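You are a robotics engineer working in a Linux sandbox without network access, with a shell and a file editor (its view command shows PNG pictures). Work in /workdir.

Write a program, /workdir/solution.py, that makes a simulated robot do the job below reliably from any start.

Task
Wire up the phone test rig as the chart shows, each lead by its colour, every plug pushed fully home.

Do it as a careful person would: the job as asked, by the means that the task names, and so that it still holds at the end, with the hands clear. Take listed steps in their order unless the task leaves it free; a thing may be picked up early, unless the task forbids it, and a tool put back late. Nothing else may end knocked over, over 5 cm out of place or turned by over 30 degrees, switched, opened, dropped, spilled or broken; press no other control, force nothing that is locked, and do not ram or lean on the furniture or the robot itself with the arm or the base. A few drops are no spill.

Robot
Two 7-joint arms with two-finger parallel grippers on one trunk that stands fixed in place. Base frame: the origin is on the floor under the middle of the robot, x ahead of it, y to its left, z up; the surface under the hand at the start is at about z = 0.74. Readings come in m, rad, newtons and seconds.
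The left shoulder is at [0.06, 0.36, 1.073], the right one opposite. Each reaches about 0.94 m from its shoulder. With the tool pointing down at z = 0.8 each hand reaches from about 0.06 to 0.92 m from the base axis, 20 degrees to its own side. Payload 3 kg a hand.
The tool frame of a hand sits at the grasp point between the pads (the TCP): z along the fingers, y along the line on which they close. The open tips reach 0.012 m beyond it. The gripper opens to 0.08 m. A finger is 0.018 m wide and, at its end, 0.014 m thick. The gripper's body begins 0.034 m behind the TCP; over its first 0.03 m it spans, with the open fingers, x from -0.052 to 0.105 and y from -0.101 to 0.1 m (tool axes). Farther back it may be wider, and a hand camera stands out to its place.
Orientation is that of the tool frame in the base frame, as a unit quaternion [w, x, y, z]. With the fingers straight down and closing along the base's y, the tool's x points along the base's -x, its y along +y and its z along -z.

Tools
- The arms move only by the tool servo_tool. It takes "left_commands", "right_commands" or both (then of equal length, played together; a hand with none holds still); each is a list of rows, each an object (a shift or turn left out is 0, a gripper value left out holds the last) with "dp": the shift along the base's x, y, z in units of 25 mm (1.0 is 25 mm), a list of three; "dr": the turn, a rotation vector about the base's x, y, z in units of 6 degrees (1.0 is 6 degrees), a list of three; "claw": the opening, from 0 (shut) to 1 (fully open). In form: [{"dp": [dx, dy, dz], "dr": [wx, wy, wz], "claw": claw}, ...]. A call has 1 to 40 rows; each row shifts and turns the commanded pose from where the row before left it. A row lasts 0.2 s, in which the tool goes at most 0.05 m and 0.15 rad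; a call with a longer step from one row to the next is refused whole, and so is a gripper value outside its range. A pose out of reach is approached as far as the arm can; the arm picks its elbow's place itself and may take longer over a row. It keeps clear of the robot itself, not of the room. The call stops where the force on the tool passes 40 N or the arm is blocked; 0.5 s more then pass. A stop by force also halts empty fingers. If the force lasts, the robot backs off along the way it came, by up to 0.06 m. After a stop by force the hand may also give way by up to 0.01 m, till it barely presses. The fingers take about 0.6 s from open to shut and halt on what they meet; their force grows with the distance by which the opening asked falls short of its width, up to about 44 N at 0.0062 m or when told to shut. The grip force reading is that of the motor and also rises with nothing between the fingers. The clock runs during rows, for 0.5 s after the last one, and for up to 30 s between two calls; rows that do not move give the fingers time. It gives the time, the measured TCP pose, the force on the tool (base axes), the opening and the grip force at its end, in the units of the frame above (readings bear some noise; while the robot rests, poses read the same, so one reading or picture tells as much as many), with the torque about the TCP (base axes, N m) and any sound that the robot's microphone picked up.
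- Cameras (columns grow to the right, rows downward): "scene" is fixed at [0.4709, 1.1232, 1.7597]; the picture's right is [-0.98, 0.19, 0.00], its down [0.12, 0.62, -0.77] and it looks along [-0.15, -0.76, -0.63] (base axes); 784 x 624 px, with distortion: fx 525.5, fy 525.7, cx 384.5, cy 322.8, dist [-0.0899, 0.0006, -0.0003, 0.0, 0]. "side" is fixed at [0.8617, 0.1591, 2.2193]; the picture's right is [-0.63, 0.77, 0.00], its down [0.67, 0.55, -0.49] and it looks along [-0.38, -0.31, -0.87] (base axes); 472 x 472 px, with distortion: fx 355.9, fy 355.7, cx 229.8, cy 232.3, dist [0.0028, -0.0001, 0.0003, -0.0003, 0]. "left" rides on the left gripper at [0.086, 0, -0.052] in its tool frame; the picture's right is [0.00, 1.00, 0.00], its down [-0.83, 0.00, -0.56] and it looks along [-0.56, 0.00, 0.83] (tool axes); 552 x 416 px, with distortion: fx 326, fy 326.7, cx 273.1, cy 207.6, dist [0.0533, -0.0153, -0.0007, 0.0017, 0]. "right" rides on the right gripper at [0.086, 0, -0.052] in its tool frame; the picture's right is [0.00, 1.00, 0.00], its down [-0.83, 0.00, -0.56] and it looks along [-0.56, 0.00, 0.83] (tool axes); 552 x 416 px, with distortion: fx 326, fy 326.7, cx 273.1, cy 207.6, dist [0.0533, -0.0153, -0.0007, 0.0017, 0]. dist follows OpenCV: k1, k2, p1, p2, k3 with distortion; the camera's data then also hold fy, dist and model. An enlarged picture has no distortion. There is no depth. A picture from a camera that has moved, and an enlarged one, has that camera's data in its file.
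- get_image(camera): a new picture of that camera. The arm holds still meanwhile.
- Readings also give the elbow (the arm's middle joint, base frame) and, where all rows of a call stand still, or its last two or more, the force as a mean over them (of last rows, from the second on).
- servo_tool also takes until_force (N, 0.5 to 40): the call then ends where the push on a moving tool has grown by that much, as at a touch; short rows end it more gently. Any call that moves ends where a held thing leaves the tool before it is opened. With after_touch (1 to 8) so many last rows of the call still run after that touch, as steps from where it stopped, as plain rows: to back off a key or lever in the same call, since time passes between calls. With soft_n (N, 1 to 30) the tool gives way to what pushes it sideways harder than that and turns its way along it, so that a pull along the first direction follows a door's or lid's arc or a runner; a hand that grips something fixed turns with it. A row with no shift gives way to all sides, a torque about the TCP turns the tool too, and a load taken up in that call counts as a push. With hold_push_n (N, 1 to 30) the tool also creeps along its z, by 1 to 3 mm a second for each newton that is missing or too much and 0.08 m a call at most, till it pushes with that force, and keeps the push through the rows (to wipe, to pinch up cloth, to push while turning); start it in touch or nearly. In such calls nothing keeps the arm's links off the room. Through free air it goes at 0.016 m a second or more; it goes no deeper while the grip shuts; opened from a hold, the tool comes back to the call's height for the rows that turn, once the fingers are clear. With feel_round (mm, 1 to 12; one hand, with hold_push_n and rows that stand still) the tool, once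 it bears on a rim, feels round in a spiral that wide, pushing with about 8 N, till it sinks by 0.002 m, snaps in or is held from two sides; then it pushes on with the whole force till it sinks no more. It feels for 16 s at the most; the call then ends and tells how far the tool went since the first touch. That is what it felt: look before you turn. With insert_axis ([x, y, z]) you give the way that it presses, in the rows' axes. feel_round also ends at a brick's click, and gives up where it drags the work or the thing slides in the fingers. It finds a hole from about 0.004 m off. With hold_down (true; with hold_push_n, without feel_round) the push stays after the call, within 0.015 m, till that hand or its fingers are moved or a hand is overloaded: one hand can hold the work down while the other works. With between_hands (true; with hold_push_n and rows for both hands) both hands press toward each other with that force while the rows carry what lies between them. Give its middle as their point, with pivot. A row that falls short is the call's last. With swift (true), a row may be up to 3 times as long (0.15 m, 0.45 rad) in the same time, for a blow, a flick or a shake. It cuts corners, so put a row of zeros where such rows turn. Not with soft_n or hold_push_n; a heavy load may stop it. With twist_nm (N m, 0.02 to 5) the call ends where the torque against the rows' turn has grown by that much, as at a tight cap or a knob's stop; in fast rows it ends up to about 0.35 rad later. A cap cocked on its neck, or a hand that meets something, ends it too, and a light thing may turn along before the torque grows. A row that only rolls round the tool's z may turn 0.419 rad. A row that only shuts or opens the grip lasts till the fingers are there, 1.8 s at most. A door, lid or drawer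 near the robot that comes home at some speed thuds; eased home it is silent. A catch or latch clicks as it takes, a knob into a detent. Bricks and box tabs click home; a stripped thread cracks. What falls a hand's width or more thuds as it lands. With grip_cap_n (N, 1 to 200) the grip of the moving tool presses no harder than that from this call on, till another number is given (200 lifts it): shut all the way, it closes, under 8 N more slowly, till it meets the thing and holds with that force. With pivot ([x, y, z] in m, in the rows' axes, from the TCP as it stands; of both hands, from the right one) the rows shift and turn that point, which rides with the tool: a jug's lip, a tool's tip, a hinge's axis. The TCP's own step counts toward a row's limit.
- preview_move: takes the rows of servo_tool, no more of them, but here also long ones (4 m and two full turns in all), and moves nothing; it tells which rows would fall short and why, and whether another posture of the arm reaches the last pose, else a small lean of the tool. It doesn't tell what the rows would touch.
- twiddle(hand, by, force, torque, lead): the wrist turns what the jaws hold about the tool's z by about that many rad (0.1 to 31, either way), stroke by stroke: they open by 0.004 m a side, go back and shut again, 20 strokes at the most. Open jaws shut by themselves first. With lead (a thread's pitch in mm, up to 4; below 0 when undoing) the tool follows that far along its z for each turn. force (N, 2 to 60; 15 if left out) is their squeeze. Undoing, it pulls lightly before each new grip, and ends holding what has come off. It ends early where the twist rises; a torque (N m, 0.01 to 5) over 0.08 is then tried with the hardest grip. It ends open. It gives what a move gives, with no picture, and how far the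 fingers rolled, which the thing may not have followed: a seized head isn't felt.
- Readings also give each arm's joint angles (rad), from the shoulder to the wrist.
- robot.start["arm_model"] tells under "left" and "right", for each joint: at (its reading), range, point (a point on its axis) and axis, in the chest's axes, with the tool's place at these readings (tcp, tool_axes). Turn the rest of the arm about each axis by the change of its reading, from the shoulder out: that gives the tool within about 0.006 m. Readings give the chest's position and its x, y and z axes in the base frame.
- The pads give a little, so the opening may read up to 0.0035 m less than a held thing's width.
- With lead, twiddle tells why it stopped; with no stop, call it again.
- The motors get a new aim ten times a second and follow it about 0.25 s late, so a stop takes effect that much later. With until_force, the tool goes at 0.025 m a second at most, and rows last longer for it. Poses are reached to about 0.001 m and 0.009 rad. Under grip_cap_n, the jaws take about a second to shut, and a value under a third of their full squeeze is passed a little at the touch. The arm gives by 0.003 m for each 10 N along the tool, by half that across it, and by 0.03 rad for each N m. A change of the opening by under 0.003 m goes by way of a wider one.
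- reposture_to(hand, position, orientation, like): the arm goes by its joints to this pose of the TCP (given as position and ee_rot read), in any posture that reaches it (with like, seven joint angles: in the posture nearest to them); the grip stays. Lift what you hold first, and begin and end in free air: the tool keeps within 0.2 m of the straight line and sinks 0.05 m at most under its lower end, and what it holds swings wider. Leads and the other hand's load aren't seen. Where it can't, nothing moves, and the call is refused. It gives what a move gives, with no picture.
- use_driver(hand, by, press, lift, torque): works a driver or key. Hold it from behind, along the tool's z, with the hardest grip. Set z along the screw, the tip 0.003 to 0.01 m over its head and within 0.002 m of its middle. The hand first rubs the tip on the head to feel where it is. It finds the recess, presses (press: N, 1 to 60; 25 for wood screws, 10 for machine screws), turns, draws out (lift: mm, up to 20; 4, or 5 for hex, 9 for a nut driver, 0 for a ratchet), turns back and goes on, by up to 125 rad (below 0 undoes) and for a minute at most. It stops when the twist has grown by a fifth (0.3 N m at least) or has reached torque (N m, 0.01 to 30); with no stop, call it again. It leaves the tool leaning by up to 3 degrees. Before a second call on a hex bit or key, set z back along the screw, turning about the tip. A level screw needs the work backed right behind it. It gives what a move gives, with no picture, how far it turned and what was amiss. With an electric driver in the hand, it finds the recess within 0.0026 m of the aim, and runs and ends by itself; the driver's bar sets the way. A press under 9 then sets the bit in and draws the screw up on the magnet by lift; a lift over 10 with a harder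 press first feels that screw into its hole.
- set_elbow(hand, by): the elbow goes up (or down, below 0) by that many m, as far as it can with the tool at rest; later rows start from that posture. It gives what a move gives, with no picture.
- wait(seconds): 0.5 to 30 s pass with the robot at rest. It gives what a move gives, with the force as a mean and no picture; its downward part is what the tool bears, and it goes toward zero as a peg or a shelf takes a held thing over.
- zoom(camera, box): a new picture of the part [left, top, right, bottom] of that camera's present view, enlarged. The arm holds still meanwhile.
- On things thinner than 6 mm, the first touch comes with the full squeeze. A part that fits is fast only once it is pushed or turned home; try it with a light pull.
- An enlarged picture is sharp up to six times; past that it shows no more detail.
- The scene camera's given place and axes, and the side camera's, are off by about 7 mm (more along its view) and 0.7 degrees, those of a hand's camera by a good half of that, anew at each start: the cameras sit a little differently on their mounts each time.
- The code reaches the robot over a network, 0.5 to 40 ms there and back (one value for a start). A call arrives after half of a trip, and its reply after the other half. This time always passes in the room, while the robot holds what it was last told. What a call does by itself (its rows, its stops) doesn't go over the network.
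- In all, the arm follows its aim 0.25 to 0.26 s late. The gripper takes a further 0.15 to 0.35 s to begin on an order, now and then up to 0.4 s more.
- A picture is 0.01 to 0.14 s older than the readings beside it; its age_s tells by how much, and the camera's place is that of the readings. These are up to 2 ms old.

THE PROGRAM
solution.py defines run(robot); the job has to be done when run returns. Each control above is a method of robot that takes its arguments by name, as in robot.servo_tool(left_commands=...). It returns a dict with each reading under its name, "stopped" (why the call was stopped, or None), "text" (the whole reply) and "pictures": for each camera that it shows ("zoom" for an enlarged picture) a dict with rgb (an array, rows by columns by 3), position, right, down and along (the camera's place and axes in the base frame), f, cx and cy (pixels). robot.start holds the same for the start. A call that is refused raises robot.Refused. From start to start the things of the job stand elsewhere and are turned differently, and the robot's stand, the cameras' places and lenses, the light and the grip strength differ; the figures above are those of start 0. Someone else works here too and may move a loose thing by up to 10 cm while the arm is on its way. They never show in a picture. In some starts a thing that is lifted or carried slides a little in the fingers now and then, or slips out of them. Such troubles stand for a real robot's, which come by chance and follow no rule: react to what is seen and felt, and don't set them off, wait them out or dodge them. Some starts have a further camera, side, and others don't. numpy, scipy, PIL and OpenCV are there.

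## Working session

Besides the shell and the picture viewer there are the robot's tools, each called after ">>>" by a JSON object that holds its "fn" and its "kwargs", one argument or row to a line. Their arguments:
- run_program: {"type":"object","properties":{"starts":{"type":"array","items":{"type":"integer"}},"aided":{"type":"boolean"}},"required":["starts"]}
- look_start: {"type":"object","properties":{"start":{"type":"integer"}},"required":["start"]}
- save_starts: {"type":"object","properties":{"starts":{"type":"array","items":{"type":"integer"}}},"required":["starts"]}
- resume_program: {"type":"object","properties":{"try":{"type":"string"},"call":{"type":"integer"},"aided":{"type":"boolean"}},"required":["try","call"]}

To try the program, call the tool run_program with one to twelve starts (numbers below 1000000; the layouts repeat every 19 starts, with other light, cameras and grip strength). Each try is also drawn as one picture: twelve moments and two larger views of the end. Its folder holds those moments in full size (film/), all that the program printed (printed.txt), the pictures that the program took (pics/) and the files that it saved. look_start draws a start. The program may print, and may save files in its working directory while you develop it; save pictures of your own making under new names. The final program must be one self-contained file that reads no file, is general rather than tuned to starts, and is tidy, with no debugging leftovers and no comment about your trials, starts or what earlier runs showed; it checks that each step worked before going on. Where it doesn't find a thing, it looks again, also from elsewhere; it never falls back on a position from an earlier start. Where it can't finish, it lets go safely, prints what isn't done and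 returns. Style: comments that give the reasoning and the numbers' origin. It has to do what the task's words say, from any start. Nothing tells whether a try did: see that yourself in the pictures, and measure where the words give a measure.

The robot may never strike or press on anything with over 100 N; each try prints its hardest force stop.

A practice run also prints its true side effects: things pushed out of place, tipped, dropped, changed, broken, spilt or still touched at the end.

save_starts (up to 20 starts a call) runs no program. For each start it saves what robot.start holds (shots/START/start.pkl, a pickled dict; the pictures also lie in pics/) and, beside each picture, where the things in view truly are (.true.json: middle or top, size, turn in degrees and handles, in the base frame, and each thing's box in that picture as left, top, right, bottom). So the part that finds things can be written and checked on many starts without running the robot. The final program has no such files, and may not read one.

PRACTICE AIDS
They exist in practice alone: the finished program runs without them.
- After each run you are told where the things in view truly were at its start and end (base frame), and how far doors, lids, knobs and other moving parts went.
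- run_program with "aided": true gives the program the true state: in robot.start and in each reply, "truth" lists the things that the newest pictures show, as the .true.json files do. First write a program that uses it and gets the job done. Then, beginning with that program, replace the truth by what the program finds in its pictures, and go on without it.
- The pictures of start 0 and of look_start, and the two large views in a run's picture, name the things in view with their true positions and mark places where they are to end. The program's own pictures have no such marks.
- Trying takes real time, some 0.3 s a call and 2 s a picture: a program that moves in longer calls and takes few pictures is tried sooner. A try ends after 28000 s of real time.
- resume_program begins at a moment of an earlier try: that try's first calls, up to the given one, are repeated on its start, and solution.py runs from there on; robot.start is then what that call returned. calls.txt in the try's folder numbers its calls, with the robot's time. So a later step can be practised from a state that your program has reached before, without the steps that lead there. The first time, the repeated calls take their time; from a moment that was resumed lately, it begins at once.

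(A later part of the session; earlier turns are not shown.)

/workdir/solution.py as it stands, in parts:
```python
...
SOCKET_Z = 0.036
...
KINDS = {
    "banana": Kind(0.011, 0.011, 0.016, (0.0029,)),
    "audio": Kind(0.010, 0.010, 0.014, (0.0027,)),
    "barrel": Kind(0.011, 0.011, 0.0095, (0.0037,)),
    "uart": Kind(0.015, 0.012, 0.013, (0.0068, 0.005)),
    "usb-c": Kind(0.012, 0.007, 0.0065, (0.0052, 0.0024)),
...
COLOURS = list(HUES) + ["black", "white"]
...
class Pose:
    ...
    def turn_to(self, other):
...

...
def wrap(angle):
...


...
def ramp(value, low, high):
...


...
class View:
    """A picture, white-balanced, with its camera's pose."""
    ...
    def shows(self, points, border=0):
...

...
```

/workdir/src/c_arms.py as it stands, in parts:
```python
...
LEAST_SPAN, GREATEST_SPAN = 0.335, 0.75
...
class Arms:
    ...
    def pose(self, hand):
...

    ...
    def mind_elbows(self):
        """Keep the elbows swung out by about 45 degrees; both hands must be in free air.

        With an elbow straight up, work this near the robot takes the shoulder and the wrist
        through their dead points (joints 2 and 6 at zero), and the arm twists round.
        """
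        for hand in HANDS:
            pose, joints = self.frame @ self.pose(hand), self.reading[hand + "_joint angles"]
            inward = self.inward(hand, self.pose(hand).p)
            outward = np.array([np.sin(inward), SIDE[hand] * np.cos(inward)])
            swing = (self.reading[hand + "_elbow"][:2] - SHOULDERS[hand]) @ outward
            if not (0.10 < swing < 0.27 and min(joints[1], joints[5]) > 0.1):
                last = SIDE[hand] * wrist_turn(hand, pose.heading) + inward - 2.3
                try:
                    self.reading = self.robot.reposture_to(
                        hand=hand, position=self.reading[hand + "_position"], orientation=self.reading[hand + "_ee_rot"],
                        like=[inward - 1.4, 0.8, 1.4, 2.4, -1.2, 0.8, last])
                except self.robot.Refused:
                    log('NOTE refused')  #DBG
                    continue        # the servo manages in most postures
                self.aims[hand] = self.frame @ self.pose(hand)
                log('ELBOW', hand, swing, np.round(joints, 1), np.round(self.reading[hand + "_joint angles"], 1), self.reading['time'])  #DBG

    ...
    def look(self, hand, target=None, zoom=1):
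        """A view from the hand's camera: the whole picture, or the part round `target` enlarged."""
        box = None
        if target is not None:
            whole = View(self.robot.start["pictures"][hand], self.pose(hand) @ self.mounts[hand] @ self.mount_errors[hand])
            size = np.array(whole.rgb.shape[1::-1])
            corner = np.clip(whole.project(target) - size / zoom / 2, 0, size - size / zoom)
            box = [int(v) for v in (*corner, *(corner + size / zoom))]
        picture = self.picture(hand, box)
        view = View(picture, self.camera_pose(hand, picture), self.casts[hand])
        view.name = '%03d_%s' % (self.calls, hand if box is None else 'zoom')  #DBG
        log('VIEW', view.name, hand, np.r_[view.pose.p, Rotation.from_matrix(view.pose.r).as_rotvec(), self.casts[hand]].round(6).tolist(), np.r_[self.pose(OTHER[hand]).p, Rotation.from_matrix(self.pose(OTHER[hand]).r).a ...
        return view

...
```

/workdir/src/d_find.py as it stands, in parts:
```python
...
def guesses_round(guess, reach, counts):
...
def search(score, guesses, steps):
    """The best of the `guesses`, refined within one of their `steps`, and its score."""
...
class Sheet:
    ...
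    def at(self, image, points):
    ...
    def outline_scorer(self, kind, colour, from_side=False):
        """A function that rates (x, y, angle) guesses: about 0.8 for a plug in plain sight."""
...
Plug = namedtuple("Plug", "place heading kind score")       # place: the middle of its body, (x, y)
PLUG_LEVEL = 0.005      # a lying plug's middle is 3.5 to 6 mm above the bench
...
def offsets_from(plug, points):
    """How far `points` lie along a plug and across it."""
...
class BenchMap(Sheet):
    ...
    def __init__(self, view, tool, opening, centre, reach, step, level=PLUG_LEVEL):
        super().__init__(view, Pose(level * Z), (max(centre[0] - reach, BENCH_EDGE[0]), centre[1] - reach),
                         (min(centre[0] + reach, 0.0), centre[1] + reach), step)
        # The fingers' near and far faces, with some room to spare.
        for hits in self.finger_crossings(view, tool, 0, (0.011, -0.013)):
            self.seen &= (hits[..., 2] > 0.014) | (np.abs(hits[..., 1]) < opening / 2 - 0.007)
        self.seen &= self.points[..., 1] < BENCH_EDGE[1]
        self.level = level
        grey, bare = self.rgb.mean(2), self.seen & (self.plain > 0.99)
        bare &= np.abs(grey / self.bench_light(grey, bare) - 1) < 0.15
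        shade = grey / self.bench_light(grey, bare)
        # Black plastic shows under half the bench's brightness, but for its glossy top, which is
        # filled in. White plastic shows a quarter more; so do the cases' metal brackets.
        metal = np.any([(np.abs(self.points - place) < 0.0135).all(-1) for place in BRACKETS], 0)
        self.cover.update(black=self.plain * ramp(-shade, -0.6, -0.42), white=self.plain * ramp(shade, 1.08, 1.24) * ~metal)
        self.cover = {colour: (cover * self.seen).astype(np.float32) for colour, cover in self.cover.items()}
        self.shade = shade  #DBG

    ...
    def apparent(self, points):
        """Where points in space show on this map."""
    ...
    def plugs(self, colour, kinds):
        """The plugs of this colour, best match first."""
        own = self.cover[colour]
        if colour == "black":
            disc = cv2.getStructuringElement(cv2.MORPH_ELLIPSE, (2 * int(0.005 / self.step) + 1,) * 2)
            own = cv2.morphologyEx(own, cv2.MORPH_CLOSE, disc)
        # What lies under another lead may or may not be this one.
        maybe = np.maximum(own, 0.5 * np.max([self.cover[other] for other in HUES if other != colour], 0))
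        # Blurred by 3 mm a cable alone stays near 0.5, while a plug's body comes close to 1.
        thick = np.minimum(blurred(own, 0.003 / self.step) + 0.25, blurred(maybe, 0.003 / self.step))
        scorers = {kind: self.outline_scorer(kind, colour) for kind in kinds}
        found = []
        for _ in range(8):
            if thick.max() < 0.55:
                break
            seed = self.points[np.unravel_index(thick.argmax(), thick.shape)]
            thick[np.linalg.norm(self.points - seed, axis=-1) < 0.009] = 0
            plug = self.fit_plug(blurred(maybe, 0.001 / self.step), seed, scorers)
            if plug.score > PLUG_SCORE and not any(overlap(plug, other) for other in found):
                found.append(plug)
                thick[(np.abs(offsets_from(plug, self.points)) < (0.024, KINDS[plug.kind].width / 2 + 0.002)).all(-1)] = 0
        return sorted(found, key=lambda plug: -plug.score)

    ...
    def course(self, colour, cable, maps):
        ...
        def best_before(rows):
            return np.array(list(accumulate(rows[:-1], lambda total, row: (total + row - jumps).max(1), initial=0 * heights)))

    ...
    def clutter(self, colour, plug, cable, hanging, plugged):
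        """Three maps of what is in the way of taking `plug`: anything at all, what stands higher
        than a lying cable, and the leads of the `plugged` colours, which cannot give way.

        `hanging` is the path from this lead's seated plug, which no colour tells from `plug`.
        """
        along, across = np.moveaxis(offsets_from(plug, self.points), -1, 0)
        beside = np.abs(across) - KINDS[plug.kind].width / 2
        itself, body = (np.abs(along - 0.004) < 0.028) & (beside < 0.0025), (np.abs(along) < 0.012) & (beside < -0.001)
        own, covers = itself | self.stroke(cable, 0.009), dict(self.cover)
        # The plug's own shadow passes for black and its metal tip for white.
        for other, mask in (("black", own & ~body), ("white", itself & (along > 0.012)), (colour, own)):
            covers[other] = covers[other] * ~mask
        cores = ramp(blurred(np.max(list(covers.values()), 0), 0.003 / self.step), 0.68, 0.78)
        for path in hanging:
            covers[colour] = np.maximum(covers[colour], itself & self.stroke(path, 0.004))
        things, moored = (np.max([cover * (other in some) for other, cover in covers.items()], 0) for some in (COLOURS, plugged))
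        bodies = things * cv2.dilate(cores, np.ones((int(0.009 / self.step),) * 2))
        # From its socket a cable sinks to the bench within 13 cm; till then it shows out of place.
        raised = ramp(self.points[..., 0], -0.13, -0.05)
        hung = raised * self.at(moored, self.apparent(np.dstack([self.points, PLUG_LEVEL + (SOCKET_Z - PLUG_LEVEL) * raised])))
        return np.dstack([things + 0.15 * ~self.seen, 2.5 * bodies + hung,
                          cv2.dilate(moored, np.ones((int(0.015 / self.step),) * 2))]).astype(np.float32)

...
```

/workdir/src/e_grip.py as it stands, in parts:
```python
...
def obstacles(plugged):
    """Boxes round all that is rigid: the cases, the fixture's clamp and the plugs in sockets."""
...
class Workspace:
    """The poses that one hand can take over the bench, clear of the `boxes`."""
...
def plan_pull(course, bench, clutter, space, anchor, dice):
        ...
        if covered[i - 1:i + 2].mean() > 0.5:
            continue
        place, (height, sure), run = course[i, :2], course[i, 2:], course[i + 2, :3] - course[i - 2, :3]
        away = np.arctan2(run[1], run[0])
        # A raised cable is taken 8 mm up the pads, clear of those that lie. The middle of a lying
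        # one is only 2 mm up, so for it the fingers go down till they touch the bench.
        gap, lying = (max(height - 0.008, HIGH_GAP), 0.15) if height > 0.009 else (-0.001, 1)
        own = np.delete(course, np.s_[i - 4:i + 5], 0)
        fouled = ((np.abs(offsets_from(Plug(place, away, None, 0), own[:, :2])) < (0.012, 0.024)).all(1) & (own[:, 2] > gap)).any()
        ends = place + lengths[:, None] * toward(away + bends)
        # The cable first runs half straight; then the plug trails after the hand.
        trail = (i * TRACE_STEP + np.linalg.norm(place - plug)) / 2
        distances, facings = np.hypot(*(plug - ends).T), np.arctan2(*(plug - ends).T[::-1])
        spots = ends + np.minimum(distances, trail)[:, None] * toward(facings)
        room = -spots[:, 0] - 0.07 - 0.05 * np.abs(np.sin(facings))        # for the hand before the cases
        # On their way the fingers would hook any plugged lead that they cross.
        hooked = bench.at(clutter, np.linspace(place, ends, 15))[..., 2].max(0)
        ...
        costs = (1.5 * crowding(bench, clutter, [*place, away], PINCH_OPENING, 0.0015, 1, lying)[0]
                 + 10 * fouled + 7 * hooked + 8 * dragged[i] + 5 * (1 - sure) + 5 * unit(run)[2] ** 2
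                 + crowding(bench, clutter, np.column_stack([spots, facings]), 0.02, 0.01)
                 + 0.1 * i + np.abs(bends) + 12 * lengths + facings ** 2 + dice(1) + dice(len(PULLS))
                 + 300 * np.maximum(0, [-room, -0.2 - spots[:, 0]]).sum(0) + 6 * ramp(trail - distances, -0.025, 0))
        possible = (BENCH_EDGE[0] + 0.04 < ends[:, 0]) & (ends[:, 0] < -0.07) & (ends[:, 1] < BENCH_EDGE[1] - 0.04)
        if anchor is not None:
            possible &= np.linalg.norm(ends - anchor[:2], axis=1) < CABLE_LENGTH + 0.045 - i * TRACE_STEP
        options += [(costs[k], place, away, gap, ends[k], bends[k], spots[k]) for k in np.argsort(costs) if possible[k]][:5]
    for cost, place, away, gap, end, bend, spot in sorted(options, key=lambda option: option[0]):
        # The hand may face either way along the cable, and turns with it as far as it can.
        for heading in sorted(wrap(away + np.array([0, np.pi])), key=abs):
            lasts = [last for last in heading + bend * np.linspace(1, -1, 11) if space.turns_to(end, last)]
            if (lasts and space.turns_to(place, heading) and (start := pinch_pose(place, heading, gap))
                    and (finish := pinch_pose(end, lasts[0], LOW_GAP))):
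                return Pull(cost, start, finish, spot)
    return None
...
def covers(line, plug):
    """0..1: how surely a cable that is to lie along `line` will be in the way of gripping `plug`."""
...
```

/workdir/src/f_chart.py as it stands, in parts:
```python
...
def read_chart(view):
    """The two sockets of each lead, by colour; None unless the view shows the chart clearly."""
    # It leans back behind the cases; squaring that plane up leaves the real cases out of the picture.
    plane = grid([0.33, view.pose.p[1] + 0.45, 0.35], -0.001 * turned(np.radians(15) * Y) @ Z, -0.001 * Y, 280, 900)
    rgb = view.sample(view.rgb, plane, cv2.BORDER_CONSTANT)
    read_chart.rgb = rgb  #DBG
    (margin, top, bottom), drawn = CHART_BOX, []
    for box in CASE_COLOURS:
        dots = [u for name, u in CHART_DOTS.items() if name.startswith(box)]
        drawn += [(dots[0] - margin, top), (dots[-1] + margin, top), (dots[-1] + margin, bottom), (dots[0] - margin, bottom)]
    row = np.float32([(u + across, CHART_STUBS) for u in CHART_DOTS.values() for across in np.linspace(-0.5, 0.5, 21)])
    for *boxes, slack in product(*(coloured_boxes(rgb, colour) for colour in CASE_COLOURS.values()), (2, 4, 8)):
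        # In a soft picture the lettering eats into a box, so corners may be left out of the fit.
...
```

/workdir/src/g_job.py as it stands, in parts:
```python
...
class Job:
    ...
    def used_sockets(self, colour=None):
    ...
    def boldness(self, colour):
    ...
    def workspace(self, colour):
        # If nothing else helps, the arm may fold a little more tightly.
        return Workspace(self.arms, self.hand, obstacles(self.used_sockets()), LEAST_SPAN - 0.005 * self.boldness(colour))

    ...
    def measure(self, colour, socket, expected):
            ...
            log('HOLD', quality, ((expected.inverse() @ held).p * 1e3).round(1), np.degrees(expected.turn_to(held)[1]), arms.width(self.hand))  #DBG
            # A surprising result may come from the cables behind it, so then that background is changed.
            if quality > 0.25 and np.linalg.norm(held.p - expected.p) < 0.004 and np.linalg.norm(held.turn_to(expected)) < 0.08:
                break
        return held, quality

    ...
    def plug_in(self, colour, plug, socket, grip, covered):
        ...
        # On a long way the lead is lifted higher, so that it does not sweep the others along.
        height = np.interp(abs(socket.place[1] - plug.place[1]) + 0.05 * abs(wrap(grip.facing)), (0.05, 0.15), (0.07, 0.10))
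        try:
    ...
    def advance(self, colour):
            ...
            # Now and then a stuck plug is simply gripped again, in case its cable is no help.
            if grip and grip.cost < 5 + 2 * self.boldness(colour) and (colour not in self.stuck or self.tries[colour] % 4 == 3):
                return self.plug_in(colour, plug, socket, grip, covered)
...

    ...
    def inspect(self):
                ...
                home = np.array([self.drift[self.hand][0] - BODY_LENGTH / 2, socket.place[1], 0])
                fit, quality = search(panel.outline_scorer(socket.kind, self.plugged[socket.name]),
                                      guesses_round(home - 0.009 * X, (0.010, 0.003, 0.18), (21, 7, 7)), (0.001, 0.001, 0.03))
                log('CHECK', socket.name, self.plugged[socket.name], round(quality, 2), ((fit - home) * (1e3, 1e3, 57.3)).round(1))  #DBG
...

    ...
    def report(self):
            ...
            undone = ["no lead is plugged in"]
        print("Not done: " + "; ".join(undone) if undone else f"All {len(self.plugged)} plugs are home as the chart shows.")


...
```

```bash
cd /workdir && python3 - <<'E'
def sub(f,a,b,n=1):
    t=open(f).read(); assert t.count(a)>=1,(f,a); assert n==0 or t.count(a)==n,(f,a,t.count(a)); open(f,'w').write(t.replace(a,b))
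sub('src/c_arms.py','''                        hand=hand, position=self.reading[hand + "_position"], orientation=self.reading[hand + "_ee_rot"],
                        like=[inward - 1.4, 0.8, 1.4, 2.4, -1.2, 0.8, last])''','''                        hand=hand, like=[inward - 1.4, 0.8, 1.4, 2.4, -1.2, 0.8, last],
                        position=self.reading[hand + "_position"], orientation=self.reading[hand + "_ee_rot"])''')
sub('src/c_arms.py','''            whole = View(self.robot.start["pictures"][hand], self.pose(hand) @ self.mounts[hand] @ self.mount_errors[hand])''',
'''            camera = self.pose(hand) @ self.mounts[hand] @ self.mount_errors[hand]
            whole = View(self.robot.start["pictures"][hand], camera)''')
sub('src/d_find.py','''        self.cover.update(black=self.plain * ramp(-shade, -0.6, -0.42), white=self.plain * ramp(shade, 1.08, 1.24) * ~metal)''',
'''        self.cover.update(black=self.plain * ramp(-shade, -0.6, -0.42),
                          white=self.plain * ramp(shade, 1.08, 1.24) * ~metal)''')
sub('src/d_find.py','''                thick[(np.abs(offsets_from(plug, self.points)) < (0.024, KINDS[plug.kind].width / 2 + 0.002)).all(-1)] = 0''',
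'''                extent = (0.024, KINDS[plug.kind].width / 2 + 0.002)
                thick[(np.abs(offsets_from(plug, self.points)) < extent).all(-1)] = 0''')
sub('src/d_find.py','''            return np.array(list(accumulate(rows[:-1], lambda total, row: (total + row - jumps).max(1), initial=0 * heights)))''',
'''            totals = accumulate(rows[:-1], lambda total, row: (total + row - jumps).max(1), initial=0 * heights)
            return np.array(list(totals))''')
sub('src/d_find.py','''        things, moored = (np.max([cover * (other in some) for other, cover in covers.items()], 0) for some in (COLOURS, plugged))''',
'''        things, moored = (np.max([cover * (other in some) for other, cover in covers.items()], 0)
                          for some in (COLOURS, plugged))''')
sub('src/d_find.py','''        hung = raised * self.at(moored, self.apparent(np.dstack([self.points, PLUG_LEVEL + (SOCKET_Z - PLUG_LEVEL) * raised])))''',
'''        heights = PLUG_LEVEL + (SOCKET_Z - PLUG_LEVEL) * raised
        hung = raised * self.at(moored, self.apparent(np.dstack([self.points, heights])))''')
sub('src/e_grip.py','''        fouled = ((np.abs(offsets_from(Plug(place, away, None, 0), own[:, :2])) < (0.012, 0.024)).all(1) & (own[:, 2] > gap)).any()''',
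'''        under_fingers = (np.abs(offsets_from(Plug(place, away, None, 0), own[:, :2])) < (0.012, 0.024)).all(1)
        fouled = (under_fingers & (own[:, 2] > gap)).any()      # by another bight of the same cable''')
sub('src/e_grip.py','''        options += [(costs[k], place, away, gap, ends[k], bends[k], spots[k]) for k in np.argsort(costs) if possible[k]][:5]''',
'''        best = [k for k in np.argsort(costs) if possible[k]][:5]
        options += [(costs[k], place, away, gap, ends[k], bends[k], spots[k]) for k in best]''')
sub('src/f_chart.py','''        drawn += [(dots[0] - margin, top), (dots[-1] + margin, top), (dots[-1] + margin, bottom), (dots[0] - margin, bottom)]''',
'''        left, right = dots[0] - margin, dots[-1] + margin
        drawn += [(left, top), (right, top), (right, bottom), (left, bottom)]''')
sub('src/g_job.py','''        return Workspace(self.arms, self.hand, obstacles(self.used_sockets()), LEAST_SPAN - 0.005 * self.boldness(colour))''',
'''        least_span = LEAST_SPAN - 0.005 * self.boldness(colour)
        return Workspace(self.arms, self.hand, obstacles(self.used_sockets()), least_span)''')
sub('src/g_job.py','''            # A surprising result may come from the cables behind it, so then that background is changed.
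            if quality > 0.25 and np.linalg.norm(held.p - expected.p) < 0.004 and np.linalg.norm(held.turn_to(expected)) < 0.08:''',
'''            # A surprising result may come from the cables behind it, so then that background is changed.
            shift, turn = np.linalg.norm([held.p - expected.p, held.turn_to(expected)], axis=1)
            if quality > 0.25 and shift < 0.004 and turn < 0.08:''')
sub('src/g_job.py','''        height = np.interp(abs(socket.place[1] - plug.place[1]) + 0.05 * abs(wrap(grip.facing)), (0.05, 0.15), (0.07, 0.10))''',
'''        way = abs(socket.place[1] - plug.place[1]) + 0.05 * abs(wrap(grip.facing))
        height = np.interp(way, (0.05, 0.15), (0.07, 0.10))''')
sub('src/g_job.py','''            if grip and grip.cost < 5 + 2 * self.boldness(colour) and (colour not in self.stuck or self.tries[colour] % 4 == 3):''',
'''            free = colour not in self.stuck or self.tries[colour] % 4 == 3
            if free and grip and grip.cost < 5 + 2 * self.boldness(colour):''')
sub('src/g_job.py','''                fit, quality = search(panel.outline_scorer(socket.kind, self.plugged[socket.name]),
                                      guesses_round(home - 0.009 * X, (0.010, 0.003, 0.18), (21, 7, 7)), (0.001, 0.001, 0.03))''',
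'''                guesses = guesses_round(home - 0.009 * X, (0.010, 0.003, 0.18), (21, 7, 7))
                fit, quality = search(panel.outline_scorer(socket.kind, self.plugged[socket.name]),
                                      guesses, (0.001, 0.001, 0.03))''')
sub('src/g_job.py','''        print("Not done: " + "; ".join(undone) if undone else f"All {len(self.plugged)} plugs are home as the chart shows.")''',
'''        if undone:
            print("Not done: " + "; ".join(undone))
        else:
            print(f"All {len(self.plugged)} plugs are home as the chart shows.")''')
E
python3 build.py final; awk 'length>120{print FILENAME": "FNR": "length}' solution.py; python3 build.py; cp solution.py sol_025.py; rm -rf src_025; cp -r src src_025
```

```text
1681 lines
1734 lines
```

>>> {"fn": "run_program", "kwargs": {
  "starts": [57,62,64,65,67,71,74,68,73,61,59,69]
}}

```text
start 57: the program ran to its end; ended at 2368 s after 1197 calls; force stops 0; side effects: none; picture: runs/025_start57/film.png
truly, at the start (base frame, m): black test lead middle [0.514, 0.303, 0.743]; black plug middle [0.621, 0.37, 0.745], turned -66.0 degrees; black plug middle [0.633, 0.329, 0.745], turned -66.0 degrees; red test lead middle [0.504, 0.247, 0.744]; red plug middle [0.621, 0.289, 0.745], turned -79.0 degrees; red plug middle [0.629, 0.248, 0.745], turned -81.0 degrees; yellow test lead middle [0.53, 0.177, 0.743]; yellow plug middle [0.653, 0.183, 0.745], turned -101.0 degrees; yellow plug middle [0.651, 0.155, 0.746], turned -89.0 degrees; green test lead middle [0.538, 0.156, 0.745]; green plug middle [0.649, 0.099, 0.745], turned -124.0 degrees; green plug middle [0.623, 0.067, 0.745], turned -123.0 degrees; blue test lead middle [0.51, -0.008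, 0.742]; blue plug middle [0.633, -0.019, 0.746], turned -105.0 degrees; blue plug middle [0.622, -0.059, 0.746], turned -105.0 degrees; pink test lead middle [0.526, -0.152, 0.742]
truly, at the end (base frame, m): black test lead middle [0.62, 0.213, 0.761]; black plug middle [0.702, 0.085, 0.776], turned -90.0 degrees; black plug middle [0.703, 0.344, 0.776], turned -90.0 degrees; red test lead middle [0.633, 0.299, 0.758]; red plug middle [0.702, 0.306, 0.776], turned -90.0 degrees; red plug middle [0.703, 0.233, 0.776], turned -90.0 degrees; yellow test lead middle [0.602, 0.11, 0.762]; yellow plug middle [0.703, 0.047, 0.776], turned -90.0 degrees; yellow plug middle [0.702, 0.195, 0.776], turned -90.0 degrees; green test lead middle [0.588, 0.097, 0.757]; green plug middle [0.703, 0.157, 0.776], turned -90.0 degrees; green plug middle [0.702, 0.009, 0.776], turned -91.0 degrees; blue test lead middle [0.585, -0.105, 0.76]; blue plug middle [0.701, -0.029, 0.776], turned -90.0 degrees; blue plug middle [0.701, -0.173, 0.776], turned -90.0 degrees; pink test lead middle [0.586, -0.139, 0.757]
All 18 plugs are home as the chart shows.

start 62: the program ran to its end; ended at 1888 s after 892 calls; force stops 0; side effects: none; picture: runs/025_start62/film.png
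truly, at the start (base frame, m): black test lead middle [0.433, 0.444, 0.742]; black plug middle [0.557, 0.455, 0.745], turned -94.0 degrees; black plug middle [0.553, 0.413, 0.745], turned -94.0 degrees; red test lead middle [0.416, 0.334, 0.742]; red plug middle [0.539, 0.322, 0.745], turned -105.0 degrees; red plug middle [0.528, 0.282, 0.745], turned -105.0 degrees; yellow test lead middle [0.49, 0.218, 0.742]; yellow plug middle [0.607, 0.259, 0.745], turned -81.0 degrees; yellow plug middle [0.614, 0.217, 0.745], turned -81.0 degrees; green test lead middle [0.448, 0.142, 0.742]; green plug middle [0.57, 0.165, 0.745], turned -89.0 degrees; green plug middle [0.57, 0.123, 0.745], turned -89.0 degrees; blue test lead middle [0.478, 0.013, 0.745]; blue plug middle [0.592, 0.033, 0.746], turned -99.0 degrees; blue plug middle [0.604, -0.009, 0.746], turned -93.0 degrees; pink test lead middle [0.472, -0.022, 0.744]
truly, at the end (base frame, m): black test lead middle [0.56, 0.268, 0.765]; black plug middle [0.653, 0.135, 0.776], turned -90.0 degrees; black plug middle [0.653, 0.394, 0.776], turned -90.0 degrees; red test lead middle [0.543, 0.281, 0.757]; red plug middle [0.653, 0.356, 0.776], turned -90.0 degrees; red plug middle [0.653, 0.283, 0.776], turned -90.0 degrees; yellow test lead middle [0.536, 0.177, 0.764]; yellow plug middle [0.653, 0.245, 0.776], turned -90.0 degrees; yellow plug middle [0.653, 0.097, 0.776], turned -90.0 degrees; green test lead middle [0.536, 0.133, 0.757]; green plug middle [0.653, 0.207, 0.776], turned -90.0 degrees; green plug middle [0.653, 0.059, 0.776], turned -90.0 degrees; blue test lead middle [0.538, -0.07, 0.76]; blue plug middle [0.651, 0.021, 0.776], turned -90.0 degrees; blue plug middle [0.651, -0.123, 0.776],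 turned -90.0 degrees; pink test lead middle [0.537, -0.083, 0.76]
All 18 plugs are home as the chart shows.

start 64: the program ran to its end; ended at 2070 s after 991 calls; force stops 0; side effects: none; picture: runs/025_start64/film.png
truly, at the start (base frame, m): black test lead middle [0.445, 0.458, 0.742]; black plug middle [0.569, 0.453, 0.745], turned -102.0 degrees; black plug middle [0.56, 0.412, 0.745], turned -102.0 degrees; red test lead middle [0.369, 0.283, 0.742]; red plug middle [0.491, 0.304, 0.745], turned -90.0 degrees; red plug middle [0.491, 0.262, 0.745], turned -90.0 degrees; yellow test lead middle [0.499, 0.286, 0.744]; yellow plug middle [0.615, 0.326, 0.745], turned -81.0 degrees; yellow plug middle [0.622, 0.285, 0.745], turned -81.0 degrees; green test lead middle [0.472, 0.171, 0.742]; green plug middle [0.587, 0.217, 0.745], turned -78.0 degrees; green plug middle [0.596, 0.176, 0.745], turned -78.0 degrees; blue test lead middle [0.5, 0.076, 0.742]; blue plug middle [0.622, 0.097, 0.746], turned -90.0 degrees; blue plug middle [0.621, 0.055, 0.746], turned -90.0 degrees; pink test lead middle [0.424, -0.023, 0.743]
truly, at the end (base frame, m): black test lead middle [0.56, 0.316, 0.766]; black plug middle [0.652, 0.185, 0.776], turned -90.0 degrees; black plug middle [0.653, 0.444, 0.776], turned -90.0 degrees; red test lead middle [0.543, 0.351, 0.756]; red plug middle [0.653, 0.333, 0.776], turned -90.0 degrees; red plug middle [0.653, 0.406, 0.776], turned -90.0 degrees; yellow test lead middle [0.552, 0.229, 0.761]; yellow plug middle [0.653, 0.147, 0.776], turned -90.0 degrees; yellow plug middle [0.653, 0.295, 0.776], turned -90.0 degrees; green test lead middle [0.536, 0.183, 0.758]; green plug middle [0.653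, 0.257, 0.776], turned -90.0 degrees; green plug middle [0.653, 0.109, 0.776], turned -90.0 degrees; blue test lead middle [0.538, -0.016, 0.76]; blue plug middle [0.651, 0.071, 0.776], turned -90.0 degrees; blue plug middle [0.651, -0.073, 0.776], turned -90.0 degrees; pink test lead middle [0.536, -0.042, 0.757]
All 18 plugs are home as the chart shows.

start 65: the program ran to its end; ended at 2160 s after 1062 calls; force stops 0; side effects: none; picture: runs/025_start65/film.png
truly, at the start (base frame, m): black test lead middle [0.359, 0.308, 0.742]; black plug middle [0.448, 0.394, 0.745], turned -55.0 degrees; black plug middle [0.472, 0.36, 0.745], turned -55.0 degrees; red test lead middle [0.464, 0.34, 0.746]; red plug middle [0.585, 0.329, 0.745], turned -102.0 degrees; red plug middle [0.577, 0.288, 0.745], turned -102.0 degrees; yellow test lead middle [0.439, 0.189, 0.742]; yellow plug middle [0.558, 0.226, 0.745], turned -83.0 degrees; yellow plug middle [0.563, 0.184, 0.745], turned -83.0 degrees; green test lead middle [0.493, 0.069, 0.742]; green plug middle [0.607, 0.12, 0.745], turned -76.0 degrees; green plug middle [0.617, 0.079, 0.745], turned -76.0 degrees; blue test lead middle [0.426, -0.017, 0.742]; blue plug middle [0.534, 0.041, 0.746], turned -72.0 degrees; blue plug middle [0.547, 0.001, 0.746], turned -72.0 degrees; pink test lead middle [0.423, -0.118, 0.743]
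truly, at the end (base frame, m): black test lead middle [0.552, 0.263, 0.784]; black plug middle [0.653, 0.394, 0.776], turned -89.0 degrees; black plug middle [0.652, 0.135, 0.776], turned -90.0 degrees; red test lead middle [0.545, 0.293, 0.775]; red plug middle [0.653, 0.356, 0.776], turned -90.0 degrees; red plug middle [0.653, 0.283, 0.776], turned -90.0 degrees; yellow test lead middle [0.537, 0.169, 0.755]; yellow plug middle [0.653, 0.245, 0.776], turned -90.0 degrees; yellow plug middle [0.652, 0.097, 0.776], turned -90.0 degrees; green test lead middle [0.583, 0.178, 0.768]; green plug middle [0.653, 0.207, 0.776], turned -90.0 degrees; green plug middle [0.652, 0.059, 0.776], turned -90.0 degrees; blue test lead middle [0.546, -0.049, 0.76]; blue plug middle [0.651, -0.123, 0.776], turned -90.0 degrees; blue plug middle [0.651, 0.021, 0.776], turned -90.0 degrees; pink test lead middle [0.536, -0.095, 0.757]
All 18 plugs are home as the chart shows.

start 67: the program ran to its end; ended at 1668 s after 780 calls; force stops 0; side effects: none; picture: runs/025_start67/film.png
truly, at the start (base frame, m): black test lead middle [0.547, 0.261, 0.742]; black plug middle [0.655, 0.323, 0.745], turned -70.0 degrees; black plug middle [0.669, 0.283, 0.745], turned -70.0 degrees; red test lead middle [0.463, 0.184, 0.742]; red plug middle [0.586, 0.2, 0.745], turned -92.0 degrees; red plug middle [0.584, 0.158, 0.745], turned -92.0 degrees; yellow test lead middle [0.489, 0.091, 0.743]; yellow plug middle [0.614, 0.102, 0.745], turned -98.0 degrees; yellow plug middle [0.608, 0.059, 0.745], turned -93.0 degrees; green test lead middle [0.561, 0.051, 0.742]; green plug middle [0.671, 0.072, 0.745], turned -100.0 degrees; green plug middle [0.693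, 0.025, 0.745], turned -94.0 degrees; blue test lead middle [0.599, -0.039, 0.742]; blue plug middle [0.719, -0.009, 0.746], turned -86.0 degrees; blue plug middle [0.722, -0.051, 0.746], turned -86.0 degrees; pink test lead middle [0.532, -0.18, 0.742]
truly, at the end (base frame, m): black test lead middle [0.659, 0.167, 0.765]; black plug middle [0.752, 0.035, 0.776], turned -90.0 degrees; black plug middle [0.752, 0.294, 0.776], turned -89.0 degrees; red test lead middle [0.649, 0.183, 0.76]; red plug middle [0.752, 0.183, 0.776], turned -90.0 degrees; red plug middle [0.752, 0.256, 0.776], turned -90.0 degrees; yellow test lead middle [0.635, 0.074, 0.759]; yellow plug middle [0.753, 0.145, 0.776], turned -90.0 degrees; yellow plug middle [0.752, -0.003, 0.776], turned -90.0 degrees; green test lead middle [0.639, 0.049, 0.759]; green plug middle [0.752, 0.107, 0.776], turned -90.0 degrees; green plug middle [0.752, -0.041, 0.776], turned -91.0 degrees; blue test lead middle [0.648, -0.151, 0.761]; blue plug middle [0.751, -0.223, 0.776], turned -90.0 degrees; blue plug middle [0.751, -0.079, 0.776], turned -90.0 degrees; pink test lead middle [0.636, -0.189, 0.758]
All 18 plugs are home as the chart shows.

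start 71: the program ran to its end; ended at 2097 s after 1038 calls; force stops 0; side effects: none; picture: runs/025_start71/film.png
truly, at the start (base frame, m): black test lead middle [0.594, 0.51, 0.742]; black plug middle [0.718, 0.513, 0.745], turned -98.0 degrees; black plug middle [0.712, 0.472, 0.745], turned -98.0 degrees; red test lead middle [0.588, 0.382, 0.742]; red plug middle [0.706, 0.422, 0.745], turned -81.0 degrees; red plug middle [0.712, 0.38, 0.745], turned -81.0 degrees; yellow test lead middle [0.578, 0.232, 0.745]; yellow plug middle [0.697, 0.282, 0.745], turned -76.0 degrees; yellow plug middle [0.698, 0.239, 0.745], turned -74.0 degrees; green test lead middle [0.565, 0.204, 0.743]; green plug middle [0.69, 0.182, 0.745], turned -105.0 degrees; green plug middle [0.671, 0.144, 0.745], turned -107.0 degrees; blue test lead middle [0.585, 0.099, 0.742]; blue plug middle [0.708, 0.088, 0.746], turned -105.0 degrees; blue plug middle [0.697, 0.048, 0.746], turned -105.0 degrees; pink test lead middle [0.495, -0.022, 0.742]
truly, at the end (base frame, m): black test lead middle [0.659, 0.318, 0.766]; black plug middle [0.752, 0.185, 0.776], turned -90.0 degrees; black plug middle [0.752, 0.444, 0.776], turned -90.0 degrees; red test lead middle [0.643, 0.33, 0.758]; red plug middle [0.752, 0.406, 0.776], turned -90.0 degrees; red plug middle [0.752, 0.333, 0.776], turned -90.0 degrees; yellow test lead middle [0.638, 0.21, 0.758]; yellow plug middle [0.752, 0.295, 0.776], turned -90.0 degrees; yellow plug middle [0.752, 0.147, 0.776], turned -90.0 degrees; green test lead middle [0.637, 0.185, 0.759]; green plug middle [0.752, 0.257, 0.776], turned -90.0 degrees; green plug middle [0.752, 0.109, 0.776], turned -90.0 degrees; blue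 test lead middle [0.638, -0.016, 0.761]; blue plug middle [0.751, 0.071, 0.776], turned -90.0 degrees; blue plug middle [0.751, -0.073, 0.776], turned -90.0 degrees; pink test lead middle [0.637, -0.04, 0.756]
All 18 plugs are home as the chart shows.

start 74: the program ran to its end; ended at 2530 s after 1262 calls; force stops 0; side effects: none; picture: runs/025_start74/film.png
truly, at the start (base frame, m): black test lead middle [0.445, 0.222, 0.742]; black plug middle [0.547, 0.292, 0.745], turned -65.0 degrees; black plug middle [0.565, 0.254, 0.745], turned -65.0 degrees; red test lead middle [0.375, 0.054, 0.743]; red plug middle [0.496, 0.087, 0.745], turned -87.0 degrees; red plug middle [0.498, 0.012, 0.745], turned -102.0 degrees; yellow test lead middle [0.445, 0.074, 0.744]; yellow plug middle [0.562, 0.101, 0.745], turned -82.0 degrees; yellow plug middle [0.569, 0.06, 0.745], turned -81.0 degrees; green test lead middle [0.462, 0.013, 0.742]; green plug middle [0.582, -0.008, 0.745], turned -108.0 degrees; green plug middle [0.572, -0.049, 0.745], turned -110.0 degrees; blue test lead middle [0.495, -0.11, 0.742]; blue plug middle [0.618, -0.12, 0.746], turned -104.0 degrees; blue plug middle [0.607, -0.161, 0.746], turned -105.0 degrees; pink test lead middle [0.452, -0.236, 0.742]
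truly, at the end (base frame, m): black test lead middle [0.559, 0.117, 0.764]; black plug middle [0.653, -0.015, 0.776], turned -90.0 degrees; black plug middle [0.652, 0.244, 0.776], turned -90.0 degrees; red test lead middle [0.572, 0.206, 0.767]; red plug middle [0.652, 0.133, 0.776], turned -90.0 degrees; red plug middle [0.652, 0.206, 0.776], turned -90.0 degrees; yellow test lead middle [0.556, 0.071, 0.765]; yellow plug middle [0.652, 0.095, 0.776], turned -90.0 degrees; yellow plug middle [0.652, -0.053, 0.776], turned -91.0 degrees; green test lead middle [0.536, -0.016, 0.757]; green plug middle [0.652, 0.057, 0.776], turned -90.0 degrees; green plug middle [0.652, -0.091, 0.776], turned -90.0 degrees; blue test lead middle [0.535, -0.201, 0.757]; blue plug middle [0.651, -0.129, 0.776], turned -90.0 degrees; blue plug middle [0.651, -0.273, 0.776], turned -90.0 degrees; pink test lead middle [0.537, -0.242, 0.755]
All 18 plugs are home as the chart shows.

start 68: the program ran to its end; ended at 2494 s after 1236 calls; force stops 1, the hardest at 40 N; side effects: none; picture: runs/025_start68/film.png
truly, at the start (base frame, m): black test lead middle [0.449, 0.3, 0.742]; black plug middle [0.575, 0.302, 0.745], turned -95.0 degrees; black plug middle [0.566, 0.274, 0.745], turned -91.0 degrees; red test lead middle [0.44, 0.252, 0.755]; red plug middle [0.552, 0.203, 0.745], turned -172.0 degrees; red plug middle [0.538, 0.18, 0.745], turned -29.0 degrees; yellow test lead middle [0.476, 0.086, 0.742]; yellow plug middle [0.596, 0.119, 0.745], turned -85.0 degrees; yellow plug middle [0.6, 0.077, 0.745], turned -85.0 degrees; green test lead middle [0.483, 0.014, 0.742]; green plug middle [0.606, 0.035, 0.745], turned -90.0 degrees;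 green plug middle [0.606, -0.007, 0.745], turned -90.0 degrees; blue test lead middle [0.537, -0.119, 0.742]; blue plug middle [0.649, -0.067, 0.746], turned -75.0 degrees; blue plug middle [0.659, -0.108, 0.746], turned -75.0 degrees; pink test lead middle [0.512, -0.236, 0.746]
truly, at the end (base frame, m): black test lead middle [0.603, 0.163, 0.758]; black plug middle [0.703, 0.294, 0.776], turned -90.0 degrees; black plug middle [0.703, 0.035, 0.776], turned -90.0 degrees; red test lead middle [0.59, 0.207, 0.758]; red plug middle [0.703, 0.256, 0.776], turned -90.0 degrees; red plug middle [0.703, 0.183, 0.776], turned -90.0 degrees; yellow test lead middle [0.586, 0.07, 0.758]; yellow plug middle [0.703, 0.145, 0.776], turned -90.0 degrees; yellow plug middle [0.702, -0.003, 0.776], turned -90.0 degrees; green test lead middle [0.586, 0.034, 0.759]; green plug middle [0.702, 0.107, 0.776], turned -90.0 degrees; green plug middle [0.702, -0.041, 0.776], turned -90.0 degrees; blue test lead middle [0.587, -0.163, 0.76]; blue plug middle [0.701, -0.079, 0.776], turned -90.0 degrees; blue plug middle [0.701, -0.223, 0.776], turned -90.0 degrees; pink test lead middle [0.585, -0.191, 0.759]
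All 18 plugs are home as the chart shows.

start 73: the program ran to its end; ended at 2005 s after 1001 calls; force stops 0; side effects: none; picture: runs/025_start73/film.png
truly, at the start (base frame, m): black test lead middle [0.455, 0.372, 0.742]; black plug middle [0.539, 0.463, 0.745], turned -52.0 degrees; black plug middle [0.565, 0.43, 0.745], turned -54.0 degrees; red test lead middle [0.378, 0.289, 0.743]; red plug middle [0.493, 0.314, 0.746], turned -89.0 degrees; red plug middle [0.503, 0.303, 0.745], turned -77.0 degrees; yellow test lead middle [0.408, 0.222, 0.742]; yellow plug middle [0.532, 0.222, 0.745], turned -100.0 degrees; yellow plug middle [0.525, 0.181, 0.745], turned -100.0 degrees; green test lead middle [0.409, 0.125, 0.742]; green plug middle [0.531, 0.149, 0.745], turned -89.0 degrees; green plug middle [0.532, 0.107, 0.745], turned -89.0 degrees; blue test lead middle [0.373, 0.022, 0.744]; blue plug middle [0.491, 0.07, 0.746], turned -75.0 degrees; blue plug middle [0.491, 0.03, 0.746], turned -77.0 degrees; pink test lead middle [0.38, -0.045, 0.744]
truly, at the end (base frame, m): black test lead middle [0.511, 0.266, 0.767]; black plug middle [0.602, 0.135, 0.776], turned -90.0 degrees; black plug middle [0.602, 0.394, 0.776], turned -90.0 degrees; red test lead middle [0.483, 0.309, 0.757]; red plug middle [0.602, 0.356, 0.776], turned -90.0 degrees; red plug middle [0.602, 0.283, 0.776], turned -91.0 degrees; yellow test lead middle [0.486, 0.171, 0.759]; yellow plug middle [0.602, 0.245, 0.776], turned -90.0 degrees; yellow plug middle [0.603, 0.097, 0.776], turned -90.0 degrees; green test lead middle [0.487, 0.124, 0.758]; green plug middle [0.602, 0.207, 0.776], turned -90.0 degrees; green plug middle [0.602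, 0.059, 0.776], turned -90.0 degrees; blue test lead middle [0.497, -0.05, 0.76]; blue plug middle [0.601, -0.123, 0.776], turned -90.0 degrees; blue plug middle [0.601, 0.021, 0.776], turned -90.0 degrees; pink test lead middle [0.486, -0.087, 0.757]
All 18 plugs are home as the chart shows.

start 61: the program ran to its end; ended at 1872 s after 917 calls; force stops 1, the hardest at 40 N; side effects: none; picture: runs/025_start61/film.png
truly, at the start (base frame, m): black test lead middle [0.334, 0.281, 0.742]; black plug middle [0.454, 0.251, 0.745], turned -114.0 degrees; black plug middle [0.438, 0.213, 0.745], turned -114.0 degrees; red test lead middle [0.435, 0.181, 0.742]; red plug middle [0.561, 0.175, 0.745], turned -108.0 degrees; red plug middle [0.548, 0.135, 0.745], turned -108.0 degrees; yellow test lead middle [0.292, -0.073, 0.741]; yellow plug middle [0.414, -0.045, 0.745], turned -87.0 degrees; yellow plug middle [0.416, -0.087, 0.745], turned -87.0 degrees; green test lead middle [0.449, 0.059, 0.742]; green plug middle [0.571, 0.085, 0.745], turned -88.0 degrees; green plug middle [0.573, 0.043, 0.745], turned -88.0 degrees; blue test lead middle [0.402, -0.157, 0.742]; blue plug middle [0.52, -0.129, 0.746], turned -83.0 degrees; blue plug middle [0.525, -0.17, 0.746], turned -84.0 degrees; pink test lead middle [0.41, -0.224, 0.742]
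truly, at the end (base frame, m): black test lead middle [0.502, 0.108, 0.761]; black plug middle [0.602, 0.244, 0.776], turned -90.0 degrees; black plug middle [0.602, -0.015, 0.776], turned -90.0 degrees; red test lead middle [0.483, 0.154, 0.757]; red plug middle [0.602, 0.206, 0.776], turned -90.0 degrees; red plug middle [0.602, 0.133, 0.776], turned -89.0 degrees; yellow test lead middle [0.497, 0.022, 0.761]; yellow plug middle [0.602, -0.053, 0.776], turned -90.0 degrees; yellow plug middle [0.602, 0.095, 0.776], turned -90.0 degrees; green test lead middle [0.507, 0.001, 0.758]; green plug middle [0.602, -0.091, 0.776], turned -90.0 degrees; green plug middle [0.602, 0.057, 0.776], turned -90.0 degrees; blue test lead middle [0.488, -0.218, 0.76]; blue plug middle [0.601, -0.129, 0.776], turned -90.0 degrees; blue plug middle [0.601, -0.273, 0.776], turned -90.0 degrees; pink test lead middle [0.486, -0.234, 0.759]
All 18 plugs are home as the chart shows.

start 59: the program ran to its end; ended at 2086 s after 1021 calls; force stops 0; side effects: none; picture: runs/025_start59/film.png
truly, at the start (base frame, m): black test lead middle [0.451, 0.348, 0.742]; black plug middle [0.571, 0.314, 0.745], turned -116.0 degrees; black plug middle [0.552, 0.276, 0.745], turned -116.0 degrees; red test lead middle [0.492, 0.264, 0.742]; red plug middle [0.609, 0.224, 0.745], turned -119.0 degrees; red plug middle [0.589, 0.187, 0.745], turned -119.0 degrees; yellow test lead middle [0.547, 0.089, 0.742]; yellow plug middle [0.666, 0.126, 0.745], turned -83.0 degrees; yellow plug middle [0.672, 0.085, 0.745], turned -83.0 degrees; green test lead middle [0.481, -0.049, 0.745]; green plug middle [0.576, 0.035, 0.746], turned -57.0 degrees; green plug middle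 [0.594, -0.004, 0.746], turned -57.0 degrees; blue test lead middle [0.54, -0.056, 0.743]; blue plug middle [0.663, -0.057, 0.746], turned -100.0 degrees; blue plug middle [0.656, -0.098, 0.746], turned -99.0 degrees; pink test lead middle [0.485, -0.162, 0.742]
truly, at the end (base frame, m): black test lead middle [0.602, 0.165, 0.76]; black plug middle [0.703, 0.294, 0.776], turned -90.0 degrees; black plug middle [0.703, 0.035, 0.776], turned -90.0 degrees; red test lead middle [0.582, 0.218, 0.758]; red plug middle [0.703, 0.256, 0.776], turned -90.0 degrees; red plug middle [0.703, 0.183, 0.776], turned -90.0 degrees; yellow test lead middle [0.6, 0.068, 0.761]; yellow plug middle [0.702, -0.003, 0.776], turned -90.0 degrees; yellow plug middle [0.703, 0.145, 0.776], turned -90.0 degrees; green test lead middle [0.612, 0.012, 0.764]; green plug middle [0.703, 0.107, 0.776], turned 90.0 degrees; green plug middle [0.702, -0.041, 0.776], turned 89.0 degrees; blue test lead middle [0.596, -0.119, 0.761]; blue plug middle [0.701, -0.079, 0.776], turned -90.0 degrees; blue plug middle [0.701, -0.223, 0.776], turned -90.0 degrees; pink test lead middle [0.586, -0.187, 0.757]
All 18 plugs are home as the chart shows.

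start 69: the program crashed; ended at 2230 s after 1235 calls; force stops 1, the hardest at 40 N; side effects: none; picture: runs/025_start69/film.png
truly, at the start (base frame, m): black test lead middle [0.371, 0.337, 0.742]; black plug middle [0.475, 0.406, 0.745], turned -66.0 degrees; black plug middle [0.492, 0.368, 0.745], turned -66.0 degrees; red test lead middle [0.349, 0.234, 0.742]; red plug middle [0.447, 0.31, 0.745], turned -62.0 degrees; red plug middle [0.467, 0.274, 0.745], turned -62.0 degrees; yellow test lead middle [0.366, 0.171, 0.742]; yellow plug middle [0.478, 0.225, 0.745], turned -74.0 degrees; yellow plug middle [0.49, 0.185, 0.745], turned -74.0 degrees; green test lead middle [0.407, 0.072, 0.744]; green plug middle [0.524, 0.119, 0.745], turned -78.0 degrees; green plug middle [0.53, 0.077, 0.746], turned -74.0 degrees; blue test lead middle [0.373, 0.073, 0.747]; blue plug middle [0.491, 0.046, 0.746], turned 81.0 degrees; blue plug middle [0.475, 0.012, 0.746], turned 59.0 degrees; pink test lead middle [0.435, 0.024, 0.743]
truly, at the end (base frame, m): black test lead middle [0.517, 0.265, 0.759]; black plug middle [0.602, 0.135, 0.776], turned -91.0 degrees; black plug middle [0.602, 0.394, 0.776], turned -90.0 degrees; red test lead middle [0.481, 0.322, 0.761]; red plug middle [0.602, 0.356, 0.776], turned -90.0 degrees; red plug middle [0.602, 0.283, 0.776], turned -90.0 degrees; yellow test lead middle [0.494, 0.192, 0.76]; yellow plug middle [0.602, 0.245, 0.776], turned -90.0 degrees; yellow plug middle [0.602, 0.097, 0.776], turned -91.0 degrees; green test lead middle [0.49, 0.13, 0.77]; green plug middle [0.602, 0.207, 0.776], turned -90.0 degrees; green plug middle [0.602, 0.059, 0.776], turned -68.0 degrees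; blue test lead middle [0.504, -0.044, 0.761]; blue plug middle [0.601, 0.021, 0.776], turned 90.0 degrees; blue plug middle [0.43, -0.027, 0.749], turned 43.0 degrees; pink test lead middle [0.504, -0.053, 0.76]
solution.py:1583: RuntimeWarning: invalid value encountered in arccos
  log('CLOSE', colour, plug.score, plug.place, np.degrees(plug.heading), socket.name, 'grip', grip and (round(float(grip.cost), 1), round(float(grip.opening), 4), round(np.degrees(grip.tool.heading)), round(np.degrees(np.arccos(-grip.tool.r[2, 2])))), covered, 'HIGH' if grip and plan_grip.gap > LOW_GAP else '')  #DBG
Traceback (most recent call last):
  File "solution.py", line 1731, in run
    stage()
    ~~~~~^^
  File "solution.py", line 1691, in work
    self.wire(order)
    ~~~~~~~~~^^^^^^^
  File "solution.py", line 1612, in wire
    self.advance(colour)
    ~~~~~~~~~~~~^^^^^^^^
  File "solution.py", line 1583, in advance
    log('CLOSE', colour, plug.score, plug.place, np.degrees(plug.heading), socket.name, 'grip', grip and (round(float(grip.cost), 1), round(float(grip.opening), 4), round(np.degrees(grip.tool.heading)), round(np.degrees(np.arccos(-grip.tool.r[2, 2])))), covered, 'HIGH' if grip and plan_grip.gap > LOW_GAP else '')  #DBG
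                                                                                                                                                                                                           ~~~~~^^^^^^^^^^^^^^^^^^^^^^^^^^^^^^^^^^^^^^^^^^^
ValueError: cannot convert float NaN to integer
```

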